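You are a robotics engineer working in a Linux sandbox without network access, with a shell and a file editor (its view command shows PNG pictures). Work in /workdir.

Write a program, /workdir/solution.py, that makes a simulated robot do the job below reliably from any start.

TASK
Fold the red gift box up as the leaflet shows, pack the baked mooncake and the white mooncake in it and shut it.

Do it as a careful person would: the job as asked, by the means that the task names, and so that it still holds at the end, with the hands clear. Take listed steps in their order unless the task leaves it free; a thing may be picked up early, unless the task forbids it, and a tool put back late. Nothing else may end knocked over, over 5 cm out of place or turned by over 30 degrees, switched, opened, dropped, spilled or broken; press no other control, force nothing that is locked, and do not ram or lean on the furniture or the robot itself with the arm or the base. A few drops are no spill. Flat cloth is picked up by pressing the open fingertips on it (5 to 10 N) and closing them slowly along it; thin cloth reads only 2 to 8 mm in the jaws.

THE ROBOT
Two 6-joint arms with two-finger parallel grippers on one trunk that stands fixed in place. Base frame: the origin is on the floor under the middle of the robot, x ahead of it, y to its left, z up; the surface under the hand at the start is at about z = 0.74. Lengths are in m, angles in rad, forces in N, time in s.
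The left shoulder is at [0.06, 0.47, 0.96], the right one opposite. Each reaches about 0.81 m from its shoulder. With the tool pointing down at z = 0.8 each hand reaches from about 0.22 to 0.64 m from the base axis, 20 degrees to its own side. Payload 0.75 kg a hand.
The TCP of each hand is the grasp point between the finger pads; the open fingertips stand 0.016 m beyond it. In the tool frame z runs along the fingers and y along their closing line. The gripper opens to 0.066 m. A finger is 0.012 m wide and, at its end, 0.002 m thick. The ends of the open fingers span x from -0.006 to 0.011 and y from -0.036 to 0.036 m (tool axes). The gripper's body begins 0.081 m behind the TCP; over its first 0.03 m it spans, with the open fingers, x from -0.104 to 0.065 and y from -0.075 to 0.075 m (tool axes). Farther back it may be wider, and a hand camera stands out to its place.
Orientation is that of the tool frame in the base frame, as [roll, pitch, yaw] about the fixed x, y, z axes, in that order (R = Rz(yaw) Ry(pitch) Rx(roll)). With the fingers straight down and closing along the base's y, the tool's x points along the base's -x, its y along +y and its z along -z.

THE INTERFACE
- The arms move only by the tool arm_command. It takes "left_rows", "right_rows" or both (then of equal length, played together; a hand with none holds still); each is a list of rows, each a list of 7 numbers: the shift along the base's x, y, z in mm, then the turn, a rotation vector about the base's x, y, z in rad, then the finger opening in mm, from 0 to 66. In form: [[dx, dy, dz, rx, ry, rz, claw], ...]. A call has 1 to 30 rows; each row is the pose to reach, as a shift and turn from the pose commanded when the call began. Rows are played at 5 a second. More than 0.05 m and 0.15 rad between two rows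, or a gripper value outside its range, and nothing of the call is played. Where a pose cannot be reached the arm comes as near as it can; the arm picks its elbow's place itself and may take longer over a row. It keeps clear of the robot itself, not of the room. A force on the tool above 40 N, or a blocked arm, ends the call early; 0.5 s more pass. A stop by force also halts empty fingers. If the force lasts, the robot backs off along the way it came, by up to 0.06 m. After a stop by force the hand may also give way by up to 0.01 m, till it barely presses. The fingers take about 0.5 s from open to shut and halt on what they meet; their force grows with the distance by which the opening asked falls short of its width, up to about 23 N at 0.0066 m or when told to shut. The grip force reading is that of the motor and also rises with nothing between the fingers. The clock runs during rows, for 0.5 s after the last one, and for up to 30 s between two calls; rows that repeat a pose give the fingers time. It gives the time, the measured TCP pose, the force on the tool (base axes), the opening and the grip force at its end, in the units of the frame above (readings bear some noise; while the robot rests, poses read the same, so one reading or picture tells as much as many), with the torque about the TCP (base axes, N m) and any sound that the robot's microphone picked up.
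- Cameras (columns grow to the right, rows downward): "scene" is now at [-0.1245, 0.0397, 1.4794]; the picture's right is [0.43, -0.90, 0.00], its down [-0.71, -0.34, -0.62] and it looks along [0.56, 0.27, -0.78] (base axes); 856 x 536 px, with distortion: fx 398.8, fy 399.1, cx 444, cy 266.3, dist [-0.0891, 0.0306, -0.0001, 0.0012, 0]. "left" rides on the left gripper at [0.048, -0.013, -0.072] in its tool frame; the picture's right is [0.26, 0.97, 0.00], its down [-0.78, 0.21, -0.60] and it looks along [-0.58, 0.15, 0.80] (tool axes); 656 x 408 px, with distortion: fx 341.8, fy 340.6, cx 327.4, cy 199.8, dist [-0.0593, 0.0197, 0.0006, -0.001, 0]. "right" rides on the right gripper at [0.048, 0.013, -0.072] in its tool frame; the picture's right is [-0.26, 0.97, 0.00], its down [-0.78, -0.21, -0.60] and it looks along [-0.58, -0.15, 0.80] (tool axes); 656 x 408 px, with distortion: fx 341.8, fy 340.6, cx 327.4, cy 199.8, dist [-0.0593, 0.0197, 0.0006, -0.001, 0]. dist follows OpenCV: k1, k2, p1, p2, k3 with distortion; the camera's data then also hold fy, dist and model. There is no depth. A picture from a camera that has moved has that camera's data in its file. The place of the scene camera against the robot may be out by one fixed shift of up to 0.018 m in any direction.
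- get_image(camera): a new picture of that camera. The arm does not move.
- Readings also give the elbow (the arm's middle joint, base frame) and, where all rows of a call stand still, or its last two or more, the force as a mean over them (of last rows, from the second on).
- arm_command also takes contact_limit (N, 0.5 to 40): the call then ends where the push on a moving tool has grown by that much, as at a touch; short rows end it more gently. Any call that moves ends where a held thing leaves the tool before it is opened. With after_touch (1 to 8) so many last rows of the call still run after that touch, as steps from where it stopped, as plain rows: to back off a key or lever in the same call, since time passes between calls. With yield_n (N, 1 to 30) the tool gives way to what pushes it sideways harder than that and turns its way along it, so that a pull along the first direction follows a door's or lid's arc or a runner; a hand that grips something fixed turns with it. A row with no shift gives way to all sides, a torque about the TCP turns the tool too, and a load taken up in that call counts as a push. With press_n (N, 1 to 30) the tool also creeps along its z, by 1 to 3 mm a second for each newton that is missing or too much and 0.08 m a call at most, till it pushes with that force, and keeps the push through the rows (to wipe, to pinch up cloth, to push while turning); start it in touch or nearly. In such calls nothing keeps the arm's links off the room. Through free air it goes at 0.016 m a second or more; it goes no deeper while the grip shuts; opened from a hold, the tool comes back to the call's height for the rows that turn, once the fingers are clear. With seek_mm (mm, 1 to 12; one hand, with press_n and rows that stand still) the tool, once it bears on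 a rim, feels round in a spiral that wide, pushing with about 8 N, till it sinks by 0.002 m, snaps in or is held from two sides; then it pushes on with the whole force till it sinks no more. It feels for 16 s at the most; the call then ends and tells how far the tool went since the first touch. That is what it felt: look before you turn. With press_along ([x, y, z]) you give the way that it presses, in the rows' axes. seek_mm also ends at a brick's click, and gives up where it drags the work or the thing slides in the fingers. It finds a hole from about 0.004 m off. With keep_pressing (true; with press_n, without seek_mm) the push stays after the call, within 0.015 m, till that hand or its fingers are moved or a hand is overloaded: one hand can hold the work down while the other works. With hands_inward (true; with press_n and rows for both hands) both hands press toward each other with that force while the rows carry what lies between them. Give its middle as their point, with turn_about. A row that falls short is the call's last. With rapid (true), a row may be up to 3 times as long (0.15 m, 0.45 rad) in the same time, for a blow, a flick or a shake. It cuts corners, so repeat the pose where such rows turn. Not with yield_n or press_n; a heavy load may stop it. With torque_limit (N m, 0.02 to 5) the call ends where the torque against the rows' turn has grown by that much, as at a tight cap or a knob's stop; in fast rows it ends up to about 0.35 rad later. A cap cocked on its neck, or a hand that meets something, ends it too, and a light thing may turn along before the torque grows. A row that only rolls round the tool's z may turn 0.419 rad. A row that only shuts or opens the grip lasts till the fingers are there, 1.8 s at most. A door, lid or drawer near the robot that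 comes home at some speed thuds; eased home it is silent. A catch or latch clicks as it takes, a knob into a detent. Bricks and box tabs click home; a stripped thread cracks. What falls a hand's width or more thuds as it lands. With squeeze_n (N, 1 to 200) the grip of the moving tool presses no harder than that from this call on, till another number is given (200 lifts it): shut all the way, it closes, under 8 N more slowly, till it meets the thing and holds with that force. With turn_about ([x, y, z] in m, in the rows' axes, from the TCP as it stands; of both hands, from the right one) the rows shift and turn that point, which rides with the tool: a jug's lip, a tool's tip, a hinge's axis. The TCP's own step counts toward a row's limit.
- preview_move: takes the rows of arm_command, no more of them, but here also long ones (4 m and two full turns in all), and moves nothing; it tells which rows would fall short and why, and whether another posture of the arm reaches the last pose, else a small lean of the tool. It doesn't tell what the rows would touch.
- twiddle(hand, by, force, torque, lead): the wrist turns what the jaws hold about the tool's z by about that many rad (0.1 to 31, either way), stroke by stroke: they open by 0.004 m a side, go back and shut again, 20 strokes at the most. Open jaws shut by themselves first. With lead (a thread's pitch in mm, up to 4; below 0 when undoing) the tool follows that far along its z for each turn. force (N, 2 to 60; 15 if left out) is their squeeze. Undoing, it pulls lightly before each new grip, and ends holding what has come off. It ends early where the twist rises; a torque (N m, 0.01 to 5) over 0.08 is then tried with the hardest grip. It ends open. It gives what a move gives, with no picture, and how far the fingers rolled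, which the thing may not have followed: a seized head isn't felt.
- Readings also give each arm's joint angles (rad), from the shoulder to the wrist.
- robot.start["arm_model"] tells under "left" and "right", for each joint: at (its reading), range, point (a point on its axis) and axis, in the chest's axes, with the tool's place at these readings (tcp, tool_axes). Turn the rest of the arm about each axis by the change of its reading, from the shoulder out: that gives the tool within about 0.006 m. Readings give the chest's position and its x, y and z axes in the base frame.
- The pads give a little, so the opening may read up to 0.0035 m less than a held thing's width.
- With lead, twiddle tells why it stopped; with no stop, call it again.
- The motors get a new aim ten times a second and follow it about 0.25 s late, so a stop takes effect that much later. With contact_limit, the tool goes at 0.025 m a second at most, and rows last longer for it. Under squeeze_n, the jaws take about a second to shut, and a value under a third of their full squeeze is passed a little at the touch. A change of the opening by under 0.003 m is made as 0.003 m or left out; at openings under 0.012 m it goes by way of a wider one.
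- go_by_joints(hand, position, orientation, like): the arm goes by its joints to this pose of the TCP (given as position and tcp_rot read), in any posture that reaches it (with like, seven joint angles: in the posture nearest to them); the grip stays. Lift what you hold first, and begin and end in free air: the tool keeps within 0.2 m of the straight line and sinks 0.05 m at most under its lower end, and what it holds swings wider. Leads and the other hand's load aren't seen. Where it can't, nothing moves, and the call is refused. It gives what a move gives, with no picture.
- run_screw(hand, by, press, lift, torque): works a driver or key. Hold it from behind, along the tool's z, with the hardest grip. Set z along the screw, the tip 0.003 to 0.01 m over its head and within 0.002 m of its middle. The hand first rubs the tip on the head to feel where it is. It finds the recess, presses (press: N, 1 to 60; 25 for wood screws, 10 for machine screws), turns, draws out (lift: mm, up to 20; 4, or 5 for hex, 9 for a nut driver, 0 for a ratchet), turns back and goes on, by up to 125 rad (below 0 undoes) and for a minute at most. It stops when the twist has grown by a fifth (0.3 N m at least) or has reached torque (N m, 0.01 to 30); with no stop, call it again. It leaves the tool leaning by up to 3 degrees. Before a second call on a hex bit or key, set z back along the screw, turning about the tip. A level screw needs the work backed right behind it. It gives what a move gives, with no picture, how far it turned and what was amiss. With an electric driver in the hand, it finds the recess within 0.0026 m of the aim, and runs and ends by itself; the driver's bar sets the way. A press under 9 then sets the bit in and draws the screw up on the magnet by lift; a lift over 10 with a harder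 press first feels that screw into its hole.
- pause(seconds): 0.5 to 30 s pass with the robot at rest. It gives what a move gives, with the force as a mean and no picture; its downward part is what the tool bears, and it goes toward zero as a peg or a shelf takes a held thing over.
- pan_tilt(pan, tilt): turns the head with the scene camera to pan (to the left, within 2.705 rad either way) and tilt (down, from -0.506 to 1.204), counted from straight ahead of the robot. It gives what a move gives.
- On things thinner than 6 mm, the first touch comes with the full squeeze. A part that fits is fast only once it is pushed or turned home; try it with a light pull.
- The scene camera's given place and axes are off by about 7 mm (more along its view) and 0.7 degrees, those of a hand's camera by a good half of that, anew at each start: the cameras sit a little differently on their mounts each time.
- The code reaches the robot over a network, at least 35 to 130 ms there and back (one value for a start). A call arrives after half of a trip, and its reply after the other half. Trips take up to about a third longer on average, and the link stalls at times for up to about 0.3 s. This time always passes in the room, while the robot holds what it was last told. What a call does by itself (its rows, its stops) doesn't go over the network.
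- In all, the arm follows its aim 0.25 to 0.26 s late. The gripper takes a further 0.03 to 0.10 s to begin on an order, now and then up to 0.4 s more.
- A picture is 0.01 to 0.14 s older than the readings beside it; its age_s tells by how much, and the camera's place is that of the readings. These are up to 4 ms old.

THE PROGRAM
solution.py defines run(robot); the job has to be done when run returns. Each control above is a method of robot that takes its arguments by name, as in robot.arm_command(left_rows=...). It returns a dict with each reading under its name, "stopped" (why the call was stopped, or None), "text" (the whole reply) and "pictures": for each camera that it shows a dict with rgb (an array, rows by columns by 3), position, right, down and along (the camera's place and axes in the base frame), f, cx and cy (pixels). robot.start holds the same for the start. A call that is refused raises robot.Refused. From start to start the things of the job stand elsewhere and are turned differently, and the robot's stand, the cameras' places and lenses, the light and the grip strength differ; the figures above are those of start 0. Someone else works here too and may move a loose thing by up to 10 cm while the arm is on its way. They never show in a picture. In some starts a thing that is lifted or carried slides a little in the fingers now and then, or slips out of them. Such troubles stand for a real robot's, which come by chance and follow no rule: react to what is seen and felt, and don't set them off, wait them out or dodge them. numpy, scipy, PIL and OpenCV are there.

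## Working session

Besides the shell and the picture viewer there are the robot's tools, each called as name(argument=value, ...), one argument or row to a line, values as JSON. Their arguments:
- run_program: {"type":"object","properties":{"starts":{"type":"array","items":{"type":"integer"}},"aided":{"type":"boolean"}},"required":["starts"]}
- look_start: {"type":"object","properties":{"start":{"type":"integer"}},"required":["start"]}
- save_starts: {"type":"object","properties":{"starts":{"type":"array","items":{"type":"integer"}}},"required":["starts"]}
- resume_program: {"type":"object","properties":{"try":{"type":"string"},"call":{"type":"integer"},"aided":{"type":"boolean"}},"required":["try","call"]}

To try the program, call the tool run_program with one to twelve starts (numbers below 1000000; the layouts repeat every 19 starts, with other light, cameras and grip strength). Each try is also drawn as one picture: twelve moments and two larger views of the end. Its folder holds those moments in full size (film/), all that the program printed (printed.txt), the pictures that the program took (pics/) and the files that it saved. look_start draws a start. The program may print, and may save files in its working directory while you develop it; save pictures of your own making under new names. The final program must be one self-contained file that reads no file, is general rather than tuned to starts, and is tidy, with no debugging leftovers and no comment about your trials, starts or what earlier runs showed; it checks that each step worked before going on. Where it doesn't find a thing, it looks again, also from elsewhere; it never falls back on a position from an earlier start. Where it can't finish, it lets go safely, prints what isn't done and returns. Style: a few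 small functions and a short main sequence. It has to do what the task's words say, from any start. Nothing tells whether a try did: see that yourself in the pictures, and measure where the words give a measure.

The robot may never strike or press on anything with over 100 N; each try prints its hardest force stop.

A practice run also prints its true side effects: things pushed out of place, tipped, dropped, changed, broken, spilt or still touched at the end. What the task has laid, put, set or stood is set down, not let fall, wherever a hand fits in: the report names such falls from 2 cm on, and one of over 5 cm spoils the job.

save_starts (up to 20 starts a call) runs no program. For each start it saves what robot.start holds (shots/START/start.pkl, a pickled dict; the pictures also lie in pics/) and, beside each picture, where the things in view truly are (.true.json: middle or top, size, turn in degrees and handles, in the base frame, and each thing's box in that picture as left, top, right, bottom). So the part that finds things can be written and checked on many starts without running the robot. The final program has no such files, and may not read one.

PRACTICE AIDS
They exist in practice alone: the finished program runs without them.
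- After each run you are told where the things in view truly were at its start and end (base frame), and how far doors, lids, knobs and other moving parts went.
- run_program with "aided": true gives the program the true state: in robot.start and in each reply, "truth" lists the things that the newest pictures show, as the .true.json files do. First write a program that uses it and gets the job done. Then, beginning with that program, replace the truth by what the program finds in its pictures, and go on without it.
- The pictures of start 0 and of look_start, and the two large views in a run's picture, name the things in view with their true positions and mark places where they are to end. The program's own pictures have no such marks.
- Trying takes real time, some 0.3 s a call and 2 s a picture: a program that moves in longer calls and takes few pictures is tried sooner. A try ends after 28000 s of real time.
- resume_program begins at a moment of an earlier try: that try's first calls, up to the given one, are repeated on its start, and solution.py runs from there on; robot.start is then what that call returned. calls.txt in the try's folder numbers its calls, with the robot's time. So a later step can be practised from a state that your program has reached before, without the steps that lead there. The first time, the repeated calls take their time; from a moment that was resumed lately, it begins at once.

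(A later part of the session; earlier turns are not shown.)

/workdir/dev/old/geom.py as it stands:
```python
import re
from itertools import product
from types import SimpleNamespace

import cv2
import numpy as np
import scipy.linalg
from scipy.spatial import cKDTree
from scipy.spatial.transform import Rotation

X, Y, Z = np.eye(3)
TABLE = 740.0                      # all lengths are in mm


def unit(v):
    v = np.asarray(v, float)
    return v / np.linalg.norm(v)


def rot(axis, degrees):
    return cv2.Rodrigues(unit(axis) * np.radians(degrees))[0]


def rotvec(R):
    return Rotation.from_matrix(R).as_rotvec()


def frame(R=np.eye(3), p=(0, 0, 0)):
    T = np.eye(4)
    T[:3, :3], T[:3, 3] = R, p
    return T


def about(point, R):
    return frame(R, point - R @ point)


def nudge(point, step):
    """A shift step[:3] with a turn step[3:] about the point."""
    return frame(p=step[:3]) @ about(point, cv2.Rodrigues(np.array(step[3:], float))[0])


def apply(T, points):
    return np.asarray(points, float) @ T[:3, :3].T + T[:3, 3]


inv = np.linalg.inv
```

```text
look 135 r n 346 share 0.68 mis 0.01 step [ 1.6 -2.5 -1.3] [ 0.1 -0.  -0.1] flap=14 wing+=17 wing-=15
TROUBLE crease ('wing+',) no room to turn the box | bear+=91 bear-=92 fear+=90 fear-=90 flap=14 front=90 inner=86 side+=90 side-=90 top=93 box [385. -64. 742.] 13 t0
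search ['1.13 380 -65 12', '0.95 325 85 -152']
cake True 0.96 0.43
cake False 0.90 0.49
survey (np.float64(380.0), np.float64(-65.0), np.float64(0.20943951023931956)) {'baked': array([ 289.9, -180.5,  740. ]), 'white': array([ 400.2, -176.4,  740. ])}
look 136 r n 340 share 0.66 mis 0.01 step [ 2.1 -4.1 -2.8] [ 0.2 -0.4  0.2] flap=12 wing+=16 wing-=15
TROUBLE crease ('wing+',) no room to turn the box | bear+=91 bear-=92 fear-=90 flap=14 front=90 inner=86 side+=90 side-=90 top=93 wing-=15 box [385. -64. 742.] 13 t0
search ['1.14 380 -65 12', '0.95 325 85 -152']
cake True 0.96 0.44
cake False 0.91 0.44
survey (np.float64(380.0), np.float64(-65.0), np.float64(0.20943951023931956)) {'baked': array([ 289.7, -180.5,  740. ]), 'white': array([ 400.2, -176.5,  740. ])}
look 137 r n 368 share 0.73 mis 0.01 step [ 2.4 -2.4 -1.8] [ 0.1 -0.1  0. ] flap=12 wing+=16 wing-=15
TROUBLE crease ('wing+',) no room to turn the box | bear+=91 bear-=92 fear-=90 flap=14 front=90 inner=86 side+=90 side-=90 top=93 wing-=15 box [385. -64. 742.] 13 t0
Not done (no room to turn the box): crease wing+, crease wing-, crease flap, raise_back, pack_cake baked, pack_cake white, shut_lid

start 0: the program ran to its end; ended at 1563 s after 783 calls; force stops 0; side effects: none; picture: runs/084_start0/film.png
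truly, at the start (base frame, m): red gift box middle [0.414, 0.255, 0.741], turned 141.0 degrees; baked mooncake middle [0.396, -0.024, 0.755], turned 17.0 degrees; red gift box inside top [0.413, 0.254, 0.743], turned 141.0 degrees; white mooncake middle [0.411, -0.13, 0.755], turned -55.0 degrees; red gift box right front ear middle [0.38, 0.383, 0.741], turned to -0.0 degrees (shut 90.0, open 0.0); red gift box inner wall middle [0.499, 0.36, 0.741], turned to -0.0 degrees (shut 90.0, open 0.0); red gift box wall top middle [0.481, 0.338, 0.741], turned to -0.0 degrees (shut 90.0, open 0.0); red gift box front wall middle [0.463, 0.316, 0.741], turned to -0.0 degrees (shut 90.0, open 0.0); red gift box right side middle [0.331, 0.322, 0.741], turned to -0.0 degrees (shut 90.0, open 0.0); red gift box lid flap middle [0.279, 0.086, 0.741], turned to -0.0 degrees (shut 90.0, open 0.0); gift box leaflet middle [0.592, 0.63, 0.873], turned -90.0 degrees; red gift box left lid wing middle [0.393, 0.078, 0.741], turned to 0.0 degrees (shut 90.0, open 0.0); red gift box lid middle [0.321, 0.139, 0.741], turned to -0.0 degrees (shut 90.0, open 0.0); red gift box left front ear middle [0.546, 0.249, 0.741], turned to -0.0 degrees (shut 90.0, open 0.0); red gift box right back ear middle [0.283, 0.262, 0.741], turned to 0.0 degrees (shut 90.0, open 0.0); red gift box back wall middle [0.366, 0.195, 0.741], turned to -0.0 degrees (shut 90.0, open 0.0)
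truly, at the end (base frame, m): red gift box middle [0.393, -0.077, 0.742], turned 9.0 degrees; baked mooncake middle [0.33, -0.186, 0.755], turned 17.0 degrees; red gift box inside top [0.393, -0.075, 0.743], turned 9.0 degrees; white mooncake middle [0.405, -0.184, 0.755], turned -55.0 degrees; red gift box wall top middle [0.401, -0.125, 0.793], turned to 88.6 degrees (shut 90.0, open 0.0); red gift box inner wall middle [0.4, -0.121, 0.767], turned to 90.5 degrees (shut 90.0, open 0.0); red gift box front wall middle [0.401, -0.128, 0.767], turned to 89.4 degrees (shut 90.0, open 0.0); red gift box left side middle [0.313, -0.09, 0.767], turned to 90.5 degrees (shut 90.0, open 0.0); red gift box left back ear middle [0.334, -0.039, 0.767], turned to 92.0 degrees (shut 90.0, open 0.0); red gift box right side middle [0.474, -0.065, 0.767], turned to 90.6 degrees (shut 90.0, open 0.0); red gift box right back ear middle [0.438, -0.023, 0.767], turned to 92.2 degrees (shut 90.0, open 0.0); red gift box back wall middle [0.382, -0.001, 0.742], turned to -0.0 degrees (shut 90.0, open 0.0); red gift box left lid wing middle [0.297, 0.061, 0.759], turned to 97.9 degrees (shut 90.0, open 0.0); altar set leaflet middle [0.597, -0.131, 0.873], turned 89.0 degrees; red gift box lid middle [0.371, 0.07, 0.742], turned to 0.0 degrees (shut 90.0, open 0.0); red gift box right lid wing middle [0.444, 0.084, 0.759], turned to 99.5 degrees (shut 90.0, open 0.0)
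truly, parts that move: red gift box right front ear turns from 90 (shut) to 0 (open) degrees: -0 at the start, -76.9 to 166.7 on the way, 89.6 at the end; red gift box inner wall turns from 90 (shut) to 0 (open) degrees: -0 at the start, -1.6 to 109.3 on the way, 90.5 at the end; red gift box wall top turns from 90 (shut) to 0 (open) degrees: -0 at the start, -0 to 98.4 on the way, 88.6 at the end; red gift box front wall turns from 90 (shut) to 0 (open) degrees: -0 at the start, -0.7 to 90.6 on the way, 89.4 at the end; red gift box right side turns from 90 (shut) to 0 (open) degrees: -0 at the start, -0 to 160.5 on the way, 90.6 at the end; red gift box lid flap turns from 90 (shut) to 0 (open) degrees: -0 at the start, -0 to 38 on the way, 14.2 at the end; red gift box left lid wing turns from 90 (shut) to 0 (open) degrees: 0 at the start, 0 to 170.4 on the way, 97.9 at the end; red gift box lid turns from 90 (shut) to 0 (open) degrees: -0 at the start, -0.1 to 0.1 on the way, 0 at the end
rray([-66., 215.,   0.]), -57, np.float64(-8.168108298917664)]
look 152 r n 76 share 0.57 mis 0.01 step [-0.5 -0.6 -0.2] [ 0.1  0.  -0. ] flap=14 wing+=99 wing-=16
   drag [ -6.6 -16.8] [387. -84.] 8.2 -> [388.7 -77.9] 7.9 15 box [392. -80. 741.] 8 t0
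  plan  | r cost 0.49 tilt 22 az -108 cam 102 | l cost 0.24 tilt 40 az 80 cam -100
look 155 r n 114 share 0.64 mis 0.01 step [-0.6  0.3 -0.3] [-0.  0.  0.] flap=14 wing+=99 wing-=15
   before flap=14 wing+=99 wing-=15 | flap=14 wing+=100 wing-=15 box [393. -80. 742.] 8 t0
 end r tip [-49.3 163.5   8.5] err [ 0.2 -0.9 -6.5] gap 25 F [-3.9 -5.7  3.9] | flap=14 wing+=100 wing-=170 box [395. -79. 742.] 8 t0
 end r tip [-49.3 163.5   8.5] err [ 0.2 -0.9 -6.5] gap 25 F [-3.9 -5.7  3.9] | flap=14 wing+=100 wing-=170 box [395. -79. 742.] 8 t0
[  4.3   0.6 -12. ]
wing- seen flap=14 wing+=97 wing-=99 | flap=14 wing+=100 wing-=98 box [393. -77. 742.] 9 t0
== 16 crease flap t=1496 cpu 179 wall 1498
TROUBLE crease ('flap',) no room to turn the box | flap=14 wing+=100 wing-=98 box [393. -77. 742.] 9 t0
search ['1.10 425 -70 8', '0.91 375 75 -148']
cake True 0.96 0.44
cake False 0.93 0.48
survey (np.float64(425.0), np.float64(-70.0), np.float64(0.13962634015954636)) {'baked': array([ 361. , -180.8,  740. ]), 'white': array([ 438.1, -178.4,  740. ])}
look 157 r n 281 share 0.65 mis 0.01 step [ 21.8 -21.9 -19.5] [ 0.1  0.3 -0.3] flap=15 wing+=98 wing-=99
TROUBLE crease ('flap',) no room to turn the box | flap=14 wing+=100 wing-=98 box [393. -77. 742.] 9 t0
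search ['1.11 425 -70 8', '0.91 375 75 -148']
cake True 0.96 0.43
cake False 0.93 0.49
survey (np.float64(425.0), np.float64(-70.0), np.float64(0.13962634015954636)) {'baked': array([ 361. , -180.9,  740. ]), 'white': array([ 438.1, -178.3,  740. ])}
look 158 r n 271 share 0.66 mis 0.01 step [ 22.  -22.4 -19.8] [ 0.1  0.2 -0.2] flap=15 wing+=98 wing-=99
TROUBLE crease ('flap',) no room to turn the box | wing-=98 box [393. -77. 742.] 9 t0
search ['1.11 425 -70 8', '0.91 375 75 -148']
cake True 0.96 0.40
cake False 0.93 0.45
survey (np.float64(425.0), np.float64(-70.0), np.float64(0.13962634015954636)) {'baked': array([ 361.1, -180.8,  740. ]), 'white': array([ 438.1, -178.4,  740. ])}
look 159 r n 275 share 0.68 mis 0.01 step [ 21.7 -21.7 -19.5] [ 0.   0.2 -0.2] flap=15 wing+=98 wing-=99
TROUBLE crease ('flap',) no room to turn the box | wing-=98 box [393. -77. 742.] 9 t0
Not done (no room to turn the box): crease flap, raise_back, pack_cake baked, pack_cake white, shut_lid

start 9: the program ran to its end; ended at 570 s after 306 calls; force stops 4, the hardest at 43 N; side effects: none; picture: runs/084_start9/film.png
truly, at the start (base frame, m): red gift box middle [0.409, 0.222, 0.741], turned 85.0 degrees; baked mooncake middle [0.407, -0.109, 0.755], turned -19.0 degrees; red gift box inside top [0.408, 0.222, 0.743], turned 85.0 degrees; white mooncake middle [0.473, 0.053, 0.755], turned 23.0 degrees; red gift box right front ear middle [0.496, 0.322, 0.741], turned to -0.0 degrees (shut 90.0, open 0.0); red gift box right side middle [0.419, 0.329, 0.741], turned to -0.0 degrees (shut 90.0, open 0.0); red gift box right back ear middle [0.342, 0.335, 0.741], turned to 0.0 degrees (shut 90.0, open 0.0); red gift box front wall middle [0.486, 0.215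, 0.741], turned to -0.0 degrees (shut 90.0, open 0.0); red gift box wall top middle [0.515, 0.213, 0.741], turned to -0.0 degrees (shut 90.0, open 0.0); red gift box inner wall middle [0.543, 0.21, 0.741], turned to -0.0 degrees (shut 90.0, open 0.0); red gift box back wall middle [0.332, 0.229, 0.741], turned to -0.0 degrees (shut 90.0, open 0.0); red gift box right lid wing middle [0.266, 0.329, 0.741], turned to 0.0 degrees (shut 90.0, open 0.0); red gift box lid middle [0.261, 0.235, 0.741], turned to -0.0 degrees (shut 90.0, open 0.0); red gift box left back ear middle [0.324, 0.122, 0.741], turned to 0.0 degrees (shut 90.0, open 0.0); red gift box left side middle [0.4, 0.115, 0.741], turned to -0.0 degrees (shut 90.0, open 0.0); red gift box left front ear middle [0.477, 0.109, 0.741], turned to -0.0 degrees (shut 90.0, open 0.0)
truly, at the end (base frame, m): red gift box middle [0.406, 0.133, 0.741], turned 10.0 degrees; baked mooncake middle [0.378, -0.183, 0.755], turned -19.0 degrees; red gift box inside top [0.405, 0.134, 0.743], turned 10.0 degrees; white mooncake middle [0.493, -0.184, 0.755], turned 23.0 degrees; red gift box left lid wing middle [0.286, 0.265, 0.742], turned to 0.1 degrees (shut 90.0, open 0.0); red gift box lid flap middle [0.367, 0.346, 0.742], turned to 0.0 degrees (shut 90.0, open 0.0); red gift box lid middle [0.379, 0.28, 0.742], turned to -0.0 degrees (shut 90.0, open 0.0); red gift box left back ear middle [0.287, 0.189, 0.742], turned to 0.3 degrees (shut 90.0, open 0.0); red gift box back wall middle [0.392, 0.209, 0.742], turned to 0.0 degrees (shut 90.0, open 0.0); red gift box right lid wing middle [0.472, 0.299, 0.742], turned to 0.2 degrees (shut 90.0, open 0.0); red gift box right back ear middle [0.491, 0.219, 0.768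], turned to -40.6 degrees (shut 90.0, open 0.0); red gift box left side middle [0.3, 0.114, 0.742], turned to 0.3 degrees (shut 90.0, open 0.0); red gift box right side middle [0.485, 0.147, 0.767], turned to 91.8 degrees (shut 90.0, open 0.0); red gift box left front ear middle [0.314, 0.037, 0.742], turned to 0.2 degrees (shut 90.0, open 0.0); red gift box front wall middle [0.42, 0.057, 0.742], turned to 0.1 degrees (shut 90.0, open 0.0); red gift box inner wall middle [0.43, 0.001, 0.746], turned to -0.9 degrees (shut 90.0, open 0.0)
truly, parts that move: red gift box right front ear turns from 90 (shut) to 0 (open) degrees: -0 at the start, -77.3 to 0.3 on the way, -41.8 at the end; red gift box right side turns from 90 (shut) to 0 (open) degrees: -0 at the start, -0 to 160.6 on the way, 91.8 at the end; red gift box right back ear turns from 90 (shut) to 0 (open) degrees: 0 at the start, -74.6 to 0.3 on the way, -40.6 at the end; red gift box front wall turns from 90 (shut) to 0 (open) degrees: -0 at the start, -0.2 to 0.2 on the way, 0.1 at the end; red gift box wall top turns from 90 (shut) to 0 (open) degrees: -0 at the start, -0.1 to 28.8 on the way, 9 at the end; red gift box inner wall turns from 90 (shut) to 0 (open) degrees: -0 at the start, -1.4 to 14.5 on the way, -0.9 at the end; red gift box back wall turns from 90 (shut) to 0 (open) degrees: -0 at the start, -0 to 0.2 on the way, 0 at the end; red gift box right lid wing turns from 90 (shut) to 0 (open) degrees: 0 at the start, 0 to 0.2 on the way, 0.2 at the end
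the measured one | bear+=-41 side+=92 top=9 box [406. 133. 741.] 10 t0
search ['1.19 405 130 12', '0.93 380 200 -172']
cake True 0.98 0.40
cake False 0.93 0.42
survey (np.float64(405.0), np.float64(130.0), np.float64(0.20943951023931956)) {'baked': array([ 378. , -192.2,  740. ]), 'white': array([ 495.2, -192. ,  740. ])}
  turn plan -14 [0. 0.] [array([-66., 215.,   0.]), -57, np.float64(-10.09463986020023)]
  plan shove | l cost 0.79 tilt 3 az 148 cam -92
TROUBLE crease ('side-',) the left arm stopped short: stopped in row 5 (left hand): the force on the tool passed its limit at 42 N (the readings are from after the stop); the commanded pose is now the measured one | bear+=-41 side+=92 top=9 box [406. 133. 741.] 10 t0
search ['1.19 405 130 12', '0.93 380 200 -172']
cake True 0.98 0.36
cake False 0.94 0.42
survey (np.float64(405.0), np.float64(130.0), np.float64(0.20943951023931956)) {'baked': array([ 379.5, -192.4,  740. ]), 'white': array([ 495.1, -192. ,  740. ])}
  turn plan -11 [0. 0.] [array([-66., 215.,   0.]), -57, np.float64(-10.089089981191368)]
  plan shove | l cost 0.79 tilt 3 az 148 cam -92
TROUBLE crease ('side-',) the left arm stopped short: stopped in row 5 (left hand): the force on the tool passed its limit at 42 N (the readings are from after the stop); the commanded pose is now the measured one | bear+=-41 side+=92 top=9 box [406. 133. 741.] 10 t0
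search ['1.19 405 130 12', '0.93 380 200 -172']
cake True 0.97 0.38
cake False 0.95 0.42
survey (np.float64(405.0), np.float64(130.0), np.float64(0.20943951023931956)) {'baked': array([ 378. , -192.2,  740. ]), 'white': array([ 495.2, -192. ,  740. ])}
  turn plan -13 [0. 0.] [array([-66., 215.,   0.]), -57, np.float64(-10.136499936044473)]
  plan shove | l cost 0.79 tilt 3 az 148 cam -92
TROUBLE crease ('side-',) the left arm stopped short: stopped in row 4 (left hand): the force on the tool passed its limit at 43 N (the readings are from after the stop); the commanded pose is now the measured one | bear+=-41 side+=92 top=9 box [406. 133. 741.] 10 t0
Not done (the left arm stopped short: stopped in row 4 (left hand): the force on the tool passed its limit at 43 N (the readings are from after the stop); the commanded pose is now the measured one): crease side-, fold_ear fear+, fold_ear bear+, fold_ear fear-, fold_ear bear-, crease front, lock_front, lift_edge wing+, lift_edge wing-, lift_edge flap, crease wing+, crease wing-, crease flap, raise_back, pack_cake baked, pack_cake white, shut_lid

start 7: the program ran to its end; ended at 243 s after 140 calls; force stops 4, the hardest at 43 N; side effects: none; picture: runs/084_start7/film.png
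truly, at the start (base frame, m): red gift box middle [0.469, 0.355, 0.741], turned -105.0 degrees; baked mooncake middle [0.485, 0.03, 0.755], turned -172.0 degrees; red gift box inside top [0.47, 0.354, 0.743], turned -105.0 degrees; white mooncake middle [0.378, -0.022, 0.755], turned 160.0 degrees; red gift box inner wall middle [0.339, 0.391, 0.741], turned to -0.0 degrees (shut 90.0, open 0.0); red gift box wall top middle [0.366, 0.383, 0.741], turned to -0.0 degrees (shut 90.0, open 0.0); red gift box front wall middle [0.394, 0.376, 0.741], turned to -0.0 degrees (shut 90.0, open 0.0); red gift box right front ear middle [0.365, 0.272, 0.741], turned to -0.0 degrees (shut 90.0, open 0.0); red gift box left front ear middle [0.422, 0.479, 0.741], turned to -0.0 degrees (shut 90.0, open 0.0); red gift box right side middle [0.44, 0.252, 0.741], turned to -0.0 degrees (shut 90.0, open 0.0); red gift box left side middle [0.497, 0.458, 0.741], turned to -0.0 degrees (shut 90.0, open 0.0); red gift box back wall middle [0.543, 0.334, 0.741], turned to -0.0 degrees (shut 90.0, open 0.0); red gift box right back ear middle [0.514, 0.231, 0.741], turned to 0.0 degrees (shut 90.0, open 0.0); red gift box left back ear middle [0.571, 0.438, 0.741], turned to 0.0 degrees (shut 90.0, open 0.0); red gift box lid middle [0.612, 0.315, 0.741], turned to -0.0 degrees (shut 90.0, open 0.0); red gift box right lid wing middle [0.589, 0.223, 0.741], turned to 0.0 degrees (shut 90.0, open 0.0)
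truly, at the end (base frame, m): red gift box middle [0.474, 0.27, 0.741], turned -85.0 degrees; baked mooncake middle [0.499, -0.189, 0.755], turned -171.0 degrees; red gift box inside top [0.476, 0.27, 0.743], turned -85.0 degrees; white mooncake middle [0.387, -0.184, 0.755], turned 160.0 degrees; red gift box left front ear middle [0.388, 0.37, 0.742], turned to 0.0 degrees (shut 90.0, open 0.0); red gift box inner wall middle [0.34, 0.258, 0.742], turned to 0.0 degrees (shut 90.0, open 0.0); red gift box wall top middle [0.369, 0.26, 0.742], turned to 0.0 degrees (shut 90.0, open 0.0); red gift box front wall middle [0.397, 0.263, 0.742], turned to 0.0 degrees (shut 90.0, open 0.0); red gift box left side middle [0.465, 0.376, 0.742], turned to 0.3 degrees (shut 90.0, open 0.0); red gift box right front ear middle [0.407, 0.156, 0.742], turned to 0.0 degrees (shut 90.0, open 0.0); red gift box left back ear middle [0.542, 0.383, 0.742], turned to 0.3 degrees (shut 90.0, open 0.0); red gift box back wall middle [0.551, 0.276, 0.741], turned to -0.0 degrees (shut 90.0, open 0.0); red gift box right side middle [0.484, 0.163, 0.742], turned to 0.3 degrees (shut 90.0, open 0.0); red gift box left lid wing middle [0.617, 0.377, 0.742], turned to 0.1 degrees (shut 90.0, open 0.0); red gift box right back ear middle [0.56, 0.17, 0.742], turned to 0.3 degrees (shut 90.0, open 0.0); red gift box lid middle [0.623, 0.283, 0.741], turned to 0.0 degrees (shut 90.0, open 0.0)
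truly, parts that move: red gift box inner wall turns from 90 (shut) to 0 (open) degrees: -0 at the start, -0 to -0 on the way, 0 at the end; red gift box wall top turns from 90 (shut) to 0 (open) degrees: -0 at the start, -0 to -0 on the way, 0 at the end; red gift box front wall turns from 90 (shut) to 0 (open) degrees: -0 at the start, -0 to 0.1 on the way, 0 at the end; red gift box right front ear turns from 90 (shut) to 0 (open) degrees: -0 at the start, -0 to -0 on the way, 0 at the end; red gift box left front ear turns from 90 (shut) to 0 (open) degrees: -0 at the start, -0 to -0 on the way, 0 at the end; red gift box right side turns from 90 (shut) to 0 (open) degrees: -0 at the start, -0 to 0.3 on the way, 0.3 at the end; red gift box left side turns from 90 (shut) to 0 (open) degrees: -0 at the start, -0 to 0.3 on the way, 0.3 at the end; red gift box back wall turns from 90 (shut) to 0 (open) degrees: -0 at the start, -0 to 0.1 on the way, -0 at the end
[474. 270. 741.] -85 t0
search ['1.13 470 285 -84', '0.98 545 290 96']
cake True 0.97 0.54
cake False 0.93 0.43
survey (np.float64(470.0), np.float64(285.0), np.float64(-1.4660765716752369)) {'baked': array([ 487.5, -183. ,  740. ]), 'white': array([ 373.1, -176.4,  740. ])}
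  turn plan 14 [0. 0.] [array([ -77., -138.,    0.]), 121, np.float64(35.0)]
  plan shove | l cost 0.72 tilt 3 az 157 cam -83
look 26 l n 41 share 0.50 mis 0.01 step [ 0.5 -1.1 -0.5] [0. 0. 0.] 
TROUBLE lay_out () the left arm stopped short: stopped in row 6 (left hand): the force on the tool passed its limit at 40 N (the readings are from after the stop); the commanded pose is now the measured one |  box [474. 270. 741.] -85 t0
search ['1.13 470 285 -84', '0.98 545 290 96']
cake True 0.97 0.54
cake False 0.93 0.49
survey (np.float64(470.0), np.float64(285.0), np.float64(-1.4660765716752369)) {'baked': array([ 487.5, -183. ,  740. ]), 'white': array([ 373.1, -176.4,  740. ])}
  turn plan 14 [0. 0.] [array([ -77., -138.,    0.]), 121, np.float64(35.0)]
  plan shove | l cost 0.72 tilt 3 az 157 cam -83
look 28 l n 60 share 0.73 mis 0.01 step [-1.7 -1.3 -0.6] [ 0. -0.  0.] 
TROUBLE lay_out () the left arm stopped short: stopped in row 7 (left hand): the force on the tool passed its limit at 40 N (the readings are from after the stop); the commanded pose is now the measured one |  box [474. 270. 741.] -85 t0
search ['1.13 470 285 -84', '0.98 545 290 96']
cake True 0.97 0.52
cake False 0.93 0.46
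survey (np.float64(470.0), np.float64(285.0), np.float64(-1.4660765716752369)) {'baked': array([ 487.5, -183. ,  740. ]), 'white': array([ 373.1, -176.4,  740. ])}
  turn plan 1 [0. 0.] [array([ -77., -138.,    0.]), 121, np.float64(35.0)]
  plan shove | l cost 0.72 tilt 3 az 157 cam -83
TROUBLE lay_out () the left arm stopped short: stopped in row 6 (left hand): the force on the tool passed its limit at 43 N (the readings are from after the stop); the commanded pose is now the measured one |  box [474. 270. 741.] -85 t0
Not done (the left arm stopped short: stopped in row 6 (left hand): the force on the tool passed its limit at 43 N (the readings are from after the stop); the commanded pose is now the measured one): lay_out, lift_edge top, crease side+, crease side-, fold_ear fear+, fold_ear bear+, fold_ear fear-, fold_ear bear-, crease front, lock_front, lift_edge wing+, lift_edge wing-, lift_edge flap, crease wing+, crease wing-, crease flap, raise_back, pack_cake baked, pack_cake white, shut_lid

start 17: the program ran to its end; ended at 218 s after 121 calls; force stops 3, the hardest at 50 N; side effects: none; picture: runs/084_start17/film.png
truly, at the start (base frame, m): red gift box middle [0.415, 0.246, 0.741], turned 156.0 degrees; baked mooncake middle [0.45, -0.065, 0.755], turned -84.0 degrees; red gift box inside top [0.414, 0.244, 0.743], turned 156.0 degrees; white mooncake middle [0.45, -0.201, 0.755], turned 5.0 degrees; red gift box lid flap middle [0.327, 0.048, 0.741], turned to -0.0 degrees (shut 90.0, open 0.0); red gift box left lid wing middle [0.439, 0.069, 0.741], turned to 0.0 degrees (shut 90.0, open 0.0); red gift box lid middle [0.354, 0.11, 0.741], turned to -0.0 degrees (shut 90.0, open 0.0); red gift box right side middle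 [0.317, 0.29, 0.741], turned to -0.0 degrees (shut 90.0, open 0.0); red gift box right front ear middle [0.349, 0.36, 0.741], turned to -0.0 degrees (shut 90.0, open 0.0); red gift box front wall middle [0.447, 0.316, 0.741], turned to -0.0 degrees (shut 90.0, open 0.0); red gift box wall top middle [0.458, 0.343, 0.741], turned to -0.0 degrees (shut 90.0, open 0.0); red gift box right back ear middle [0.286, 0.219, 0.741], turned to 0.0 degrees (shut 90.0, open 0.0); red gift box inner wall middle [0.47, 0.369, 0.741], turned to -0.0 degrees (shut 90.0, open 0.0); red gift box back wall middle [0.383, 0.175, 0.741], turned to -0.0 degrees (shut 90.0, open 0.0); red gift box right lid wing middle [0.267, 0.146, 0.741], turned to 0.0 degrees (shut 90.0, open 0.0); altar set leaflet middle [0.641, -0.18, 0.873], turned 90.0 degrees
truly, at the end (base frame, m): red gift box middle [0.329, 0.164, 0.741], turned 161.0 degrees; baked mooncake middle [0.334, -0.188, 0.755], turned -84.0 degrees; red gift box inside top [0.328, 0.162, 0.743], turned 161.0 degrees; white mooncake middle [0.45, -0.201, 0.755], turned 5.0 degrees; red gift box right front ear middle [0.252, 0.272, 0.742], turned to 0.0 degrees (shut 90.0, open 0.0); red gift box inner wall middle [0.372, 0.291, 0.742], turned to 0.0 degrees (shut 90.0, open 0.0); red gift box wall top middle [0.363, 0.264, 0.742], turned to 0.0 degrees (shut 90.0, open 0.0); red gift box front wall middle [0.354, 0.237, 0.742], turned to 0.0 degrees (shut 90.0, open 0.0); red gift box right side middle [0.227, 0.198, 0.742], turned to 0.2 degrees (shut 90.0, open 0.0); red gift box left front ear middle [0.455, 0.202, 0.742], turned to 0.0 degrees (shut 90.0, open 0.0); red gift box right back ear middle [0.203, 0.126, 0.742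], turned to 0.1 degrees (shut 90.0, open 0.0); red gift box back wall middle [0.304, 0.091, 0.742], turned to 0.0 degrees (shut 90.0, open 0.0); red gift box left side middle [0.43, 0.129, 0.742], turned to 0.3 degrees (shut 90.0, open 0.0); red gift box lid flap middle [0.259, -0.041, 0.742], turned to 0.0 degrees (shut 90.0, open 0.0); red gift box left lid wing middle [0.369, -0.01, 0.742], turned to 0.1 degrees (shut 90.0, open 0.0); red gift box left back ear middle [0.405, 0.056, 0.742], turned to 0.3 degrees (shut 90.0, open 0.0)
truly, parts that move: red gift box lid flap turns from 90 (shut) to 0 (open) degrees: -0 at the start, -0 to -0 on the way, 0 at the end; red gift box left lid wing turns from 90 (shut) to 0 (open) degrees: 0 at the start, 0 to 0.1 on the way, 0.1 at the end; red gift box lid turns from 90 (shut) to 0 (open) degrees: -0 at the start, -0 to -0 on the way, -0 at the end; red gift box right side turns from 90 (shut) to 0 (open) degrees: -0 at the start, -0 to 0.2 on the way, 0.2 at the end; red gift box right front ear turns from 90 (shut) to 0 (open) degrees: -0 at the start, -0 to -0 on the way, 0 at the end; red gift box front wall turns from 90 (shut) to 0 (open) degrees: -0 at the start, -0 to -0 on the way, 0 at the end; red gift box wall top turns from 90 (shut) to 0 (open) degrees: -0 at the start, -0 to -0 on the way, 0 at the end; red gift box right back ear turns from 90 (shut) to 0 (open) degrees: 0 at the start, 0 to 0.1 on the way, 0.1 at the end
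cam -91
look 20 l n 16 share 0.27 mis 0.03 step [-0.5 -0.3 -0.3] [ 0.  -0.1  0.1] 
TROUBLE lay_out () the box is not where it was |  box [329. 164. 741.] 161 t0
search ['0.99 330 170 160', '0.87 305 100 -20']
cake True 0.98 0.38
cake False 0.88 0.49
survey (np.float64(330.0), np.float64(170.0), np.float64(2.792526803190927)) {'baked': array([ 335.5, -180.6,  740. ]), 'white': array([ 451.7, -192.3,  740. ])}
  turn plan -72 [0. 0.] [array([  77., -138.,    0.]), 121, np.float64(-35.0)]
  plan shove | l cost 0.79 tilt 3 az 147 cam -93
TROUBLE lay_out () the left arm stopped short: stopped in row 4 (left hand): the force on the tool passed its limit at 44 N (the readings are from after the stop); the commanded pose is now the measured one |  box [329. 164. 741.] 161 t0
search ['0.99 330 170 160', '0.87 305 100 -20']
cake True 0.98 0.44
cake False 0.89 0.51
survey (np.float64(330.0), np.float64(170.0), np.float64(2.792526803190927)) {'baked': array([ 335.5, -180.5,  740. ]), 'white': array([ 451.6, -192.4,  740. ])}
  turn plan -70 [0. 0.] [array([  77., -138.,    0.]), 121, np.float64(-35.0)]
  plan shove | l cost 0.79 tilt 3 az 148 cam -92
TROUBLE lay_out () the left arm stopped short: stopped in row 4 (left hand): the force on the tool passed its limit at 50 N (the readings are from after the stop); the commanded pose is now the measured one |  box [329. 164. 741.] 161 t0
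search ['0.99 330 170 160', '0.86 305 100 -20']
cake True 0.98 0.35
cake False 0.88 0.51
survey (np.float64(330.0), np.float64(170.0), np.float64(2.792526803190927)) {'baked': array([ 335.6, -180.5,  740. ]), 'white': array([ 451.5, -192.3,  740. ])}
  turn plan -66 [0. 0.] [array([  77., -138.,    0.]), 121, np.float64(-35.0)]
  plan shove | l cost 0.78 tilt 3 az 147 cam -93
TROUBLE lay_out () the left arm stopped short: stopped in row 5 (left hand): the force on the tool passed its limit at 49 N (the readings are from after the stop); the commanded pose is now the measured one |  box [329. 164. 741.] 161 t0
Not done (the left arm stopped short: stopped in row 5 (left hand): the force on the tool passed its limit at 49 N (the readings are from after the stop); the commanded pose is now the measured one): lay_out, lift_edge top, crease side+, crease side-, fold_ear fear+, fold_ear bear+, fold_ear fear-, fold_ear bear-, crease front, lock_front, lift_edge wing+, lift_edge wing-, lift_edge flap, crease wing+, crease wing-, crease flap, raise_back, pack_cake baked, pack_cake white, shut_lid
```

```bash
cd /workdir; ls; ls dev; wc dev/*.py; cat dev/mk.sh; cat dev/geom.py dev/box.py
```

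```text
dev
pics
runs
shots
solution.py
start0
arm.py
box.py
cakes.py
dbg.py
ed.py
fake.py
ff.sh
find.py
fitlag.py
geo.py
geom.py
kin.py
looks.py
main.py
mk.sh
mont.py
old
plot.py
relook.py
show.py
steps.py
trueposes.json
util.py
vis.py
world.py
x2.py
   224   1530  11341 dev/arm.py
   113    718   5323 dev/box.py
    91    535   4527 dev/cakes.py
    61    277   3932 dev/dbg.py
     9     22    384 dev/ed.py
    57    203   3231 dev/fake.py
    77    613   4781 dev/find.py
    31    111   1589 dev/fitlag.py
    28    107   1426 dev/geo.py
    48    126    996 dev/geom.py
    18     57    913 dev/kin.py
     8     51    512 dev/looks.py
    86    318   3215 dev/main.py
    14     60    766 dev/mont.py
    19     63   1166 dev/plot.py
    19    114   1274 dev/relook.py
    15     67    999 dev/show.py
   687   4427  34131 dev/steps.py
    16     45    856 dev/util.py
   191   1350  10268 dev/vis.py
   233   1600  12888 dev/world.py
    15     38    815 dev/x2.py
  2060  12432 105333 total
#!/bin/bash
# mk.sh ['python line'] : the dev build, with that line appended
cd /workdir/dev; (cat geom.py box.py vis.py find.py arm.py world.py steps.py cakes.py main.py show.py dbg.py; echo "$1") > ../solution.py
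import re
from contextlib import suppress
from itertools import product
from types import SimpleNamespace

import cv2
import numpy as np
import scipy.linalg
from scipy.spatial import cKDTree
from scipy.spatial.transform import Rotation

X, Y, Z = np.eye(3)
TABLE = 740.0                      # all lengths are in mm


def unit(v):
    v = np.asarray(v, float)
    return v / np.linalg.norm(v)


def rot(axis, degrees):
    return cv2.Rodrigues(unit(axis) * np.radians(degrees))[0]


def rotvec(R):
    return Rotation.from_matrix(R).as_rotvec()


def frame(R=np.eye(3), p=(0, 0, 0)):
    T = np.eye(4)
    T[:3, :3], T[:3, 3] = R, p
    return T


def about(point, R):
    return frame(R, point - R @ point)


def nudge(point, step):
    """A shift step[:3] with a turn step[3:] about the point."""
    return frame(p=step[:3]) @ about(point, cv2.Rodrigues(np.array(step[3:], float))[0])


def apply(T, points):
    return np.asarray(points, float) @ T[:3, :3].T + T[:3, 3]


inv = np.linalg.inv

# ---------------------------------------------------------------- the box
# Box frame: origin on the table under the middle of the bottom, y toward the lid.
CARD = 2.9


def mirrored(half):
    return half + [(-x, y) for x, y in reversed(half)]


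def make_panels():
    """name: (parent, point on the hinge, direction away from the hinge, outline), lying flat."""
    panels = {
        'bottom': (None, (0, 0), (0, 1), mirrored([(81.5, -51.6), (81.5, 51.6)])),
        'front': ('bottom', (0, -51.6), (0, -1), mirrored([(82.7, -102.8), (82.7, -56), (81, -51.6)])),
        'top': ('front', (0, -102.8), (0, -1), mirrored([(78.5, -109.6), (78.5, -102.8)])),
        'inner': ('top', (0, -109.6), (0, -1), mirrored(
            [(27.5, -157.8), (30, -160.8), (60, -160.8), (62.5, -157.8), (76.2, -157.8), (78.5, -109.6)])),
        'back': ('bottom', (0, 51.6), (0, 1), mirrored([(80.9, 51.6), (80.9, 102.6)])),
        'lid': ('back', (0, 102.6), (0, 1), mirrored([(76.9, 102.6), (76.9, 195.6)])),
        'flap': ('lid', (0, 195.6), (0, 1), mirrored([(71.5, 195.6), (60, 237.7)])),
    }
    for s, mark in ((1, '+'), (-1, '-')):
        for name, parent, hinge, away, outline in (
                ('side', 'bottom', (81.5, 0), (1, 0), [(81.5, -48.2), (132, -48.2), (132, 48.2), (81.5, 48.2)]),
                ('fear', 'side' + mark, (106, -48.2), (0, -1),
                 [(84.3, -48.2), (84.3, -107.3), (120, -107.3), (130.2, -87), (130.2, -48.2)]),
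                ('bear', 'side' + mark, (106, 48.2), (0, 1),
                 [(130.2, 48.2), (130.2, 87), (119.5, 106.4), (84, 106.4), (84, 48.2)]),
                ('wing', 'lid', (76.9, 164.5), (1, 0),
                 [(76.9, 108.5), (84, 109.5), (92, 115), (101, 124), (108, 135), (119, 157), (119, 172), (76.9, 189.5)])):
            panels[name + mark] = (parent, (s * hinge[0], hinge[1]), (s * away[0], away[1]),
                                   [(s * x, y) for x, y in outline][::s])
    return panels


PANELS = make_panels()
SLOTS = [[(s * x, y) for x, y in ((26, -47.2), (26, -42.3), (63, -42.3), (63, -47.2))][::s] for s in (1, -1)]


def fold(angles):
    """The frame of each panel in the box frame, at these hinge angles."""
    frames = {}
    for name, (parent, hinge, away, _) in PANELS.items():
        turn = rot(np.cross((*away, 0), Z), angles.get(name, 0))
        frames[name] = frames.get(parent, np.eye(4)) @ about(np.array((*hinge, CARD / 2)), turn)
    return frames


def family(names):
    """These panels and all that hang on them."""
    names = list(names)
    for name, (parent, *_) in PANELS.items():
        names += [name] * (parent in names)
    return names


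def make_outline():
    """Points along all edges: panel, place, outward normal, and the crease on which each lies."""
    rows = []
    for name, (_, _, _, outline) in PANELS.items():
        for loop in [outline] + (SLOTS if name == 'bottom' else []):
            for a, b in zip(np.array(loop), np.roll(loop, -1, 0)):
                count = int(np.linalg.norm(b - a) / 3)
                normal = np.cross((*unit(b - a), 0), Z) if count else None
                for point in np.linspace(a, b, count + 2)[1:-1]:
                    crease = [n for n, (parent, hinge, away, _) in PANELS.items() if parent and name in (n, parent)
                              and abs(np.dot(point - hinge, away)) < 0.1]
                    rows.append((name, (*point, CARD / 2), normal, crease[0] if crease else ''))
    return [np.array(column) for column in zip(*rows)]


def make_chart():
    """Which panel covers each square millimetre of the flat blank."""
    chart = np.full((500, 500), -1, np.int32)
    for i, (_, _, _, outline) in enumerate(PANELS.values()):
        cv2.fillPoly(chart, [np.int32(np.round(outline)) + 250], i)
    return chart


OUTLINE, CHART = make_outline(), make_chart()


def hidden(points, eye, frames):
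    """Which of these points (box frame) lie behind a panel."""
    behind = np.zeros(len(points), bool)
    for i, T in enumerate(frames.values()):
        p, e = apply(inv(T), points) - Z * CARD / 2, apply(inv(T), eye) - Z * CARD / 2
        share = p[:, 2] / (p[:, 2] - e[2] + 1e-9)
        hit = np.clip(p + share[:, None] * (e - p) + 250.5, 0, 499).astype(int)
        behind |= (share > 0) & (share < 1) & (abs(p[:, 2]) > 0.2) & (CHART[hit[:, 1], hit[:, 0]] == i)
    return behind


def visible_edges(eye, angles):
    """The edge points seen from the eye: their panels, places and normals in the panels' own frames."""
    names, points, normals, creases = OUTLINE
    frames, points = fold(angles), points.copy()
    keep = np.array([not c or angles.get(c, 0) > 40 for c in creases]) & (names != 'top')
    keep &= (names != creases) | ~np.isin(names, ('wing+', 'wing-', 'flap'))
    for name, T in frames.items():
        sight = apply(inv(T), eye) - points[names == name]
        points[names == name, 2] += CARD / 2 * np.sign(sight[:, 2])
        keep[names == name] &= abs(sight[:, 2]) > 0.12 * np.linalg.norm(sight, axis=1)
    keep &= ~hidden(carry(frames, names, points), eye, frames)
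    return names[keep], points[keep], normals[keep]


def carry(frames, names, points):
    placed = np.empty_like(points)
    for name, T in frames.items():
        placed[names == name] = apply(T, points[names == name])
    return placed
```

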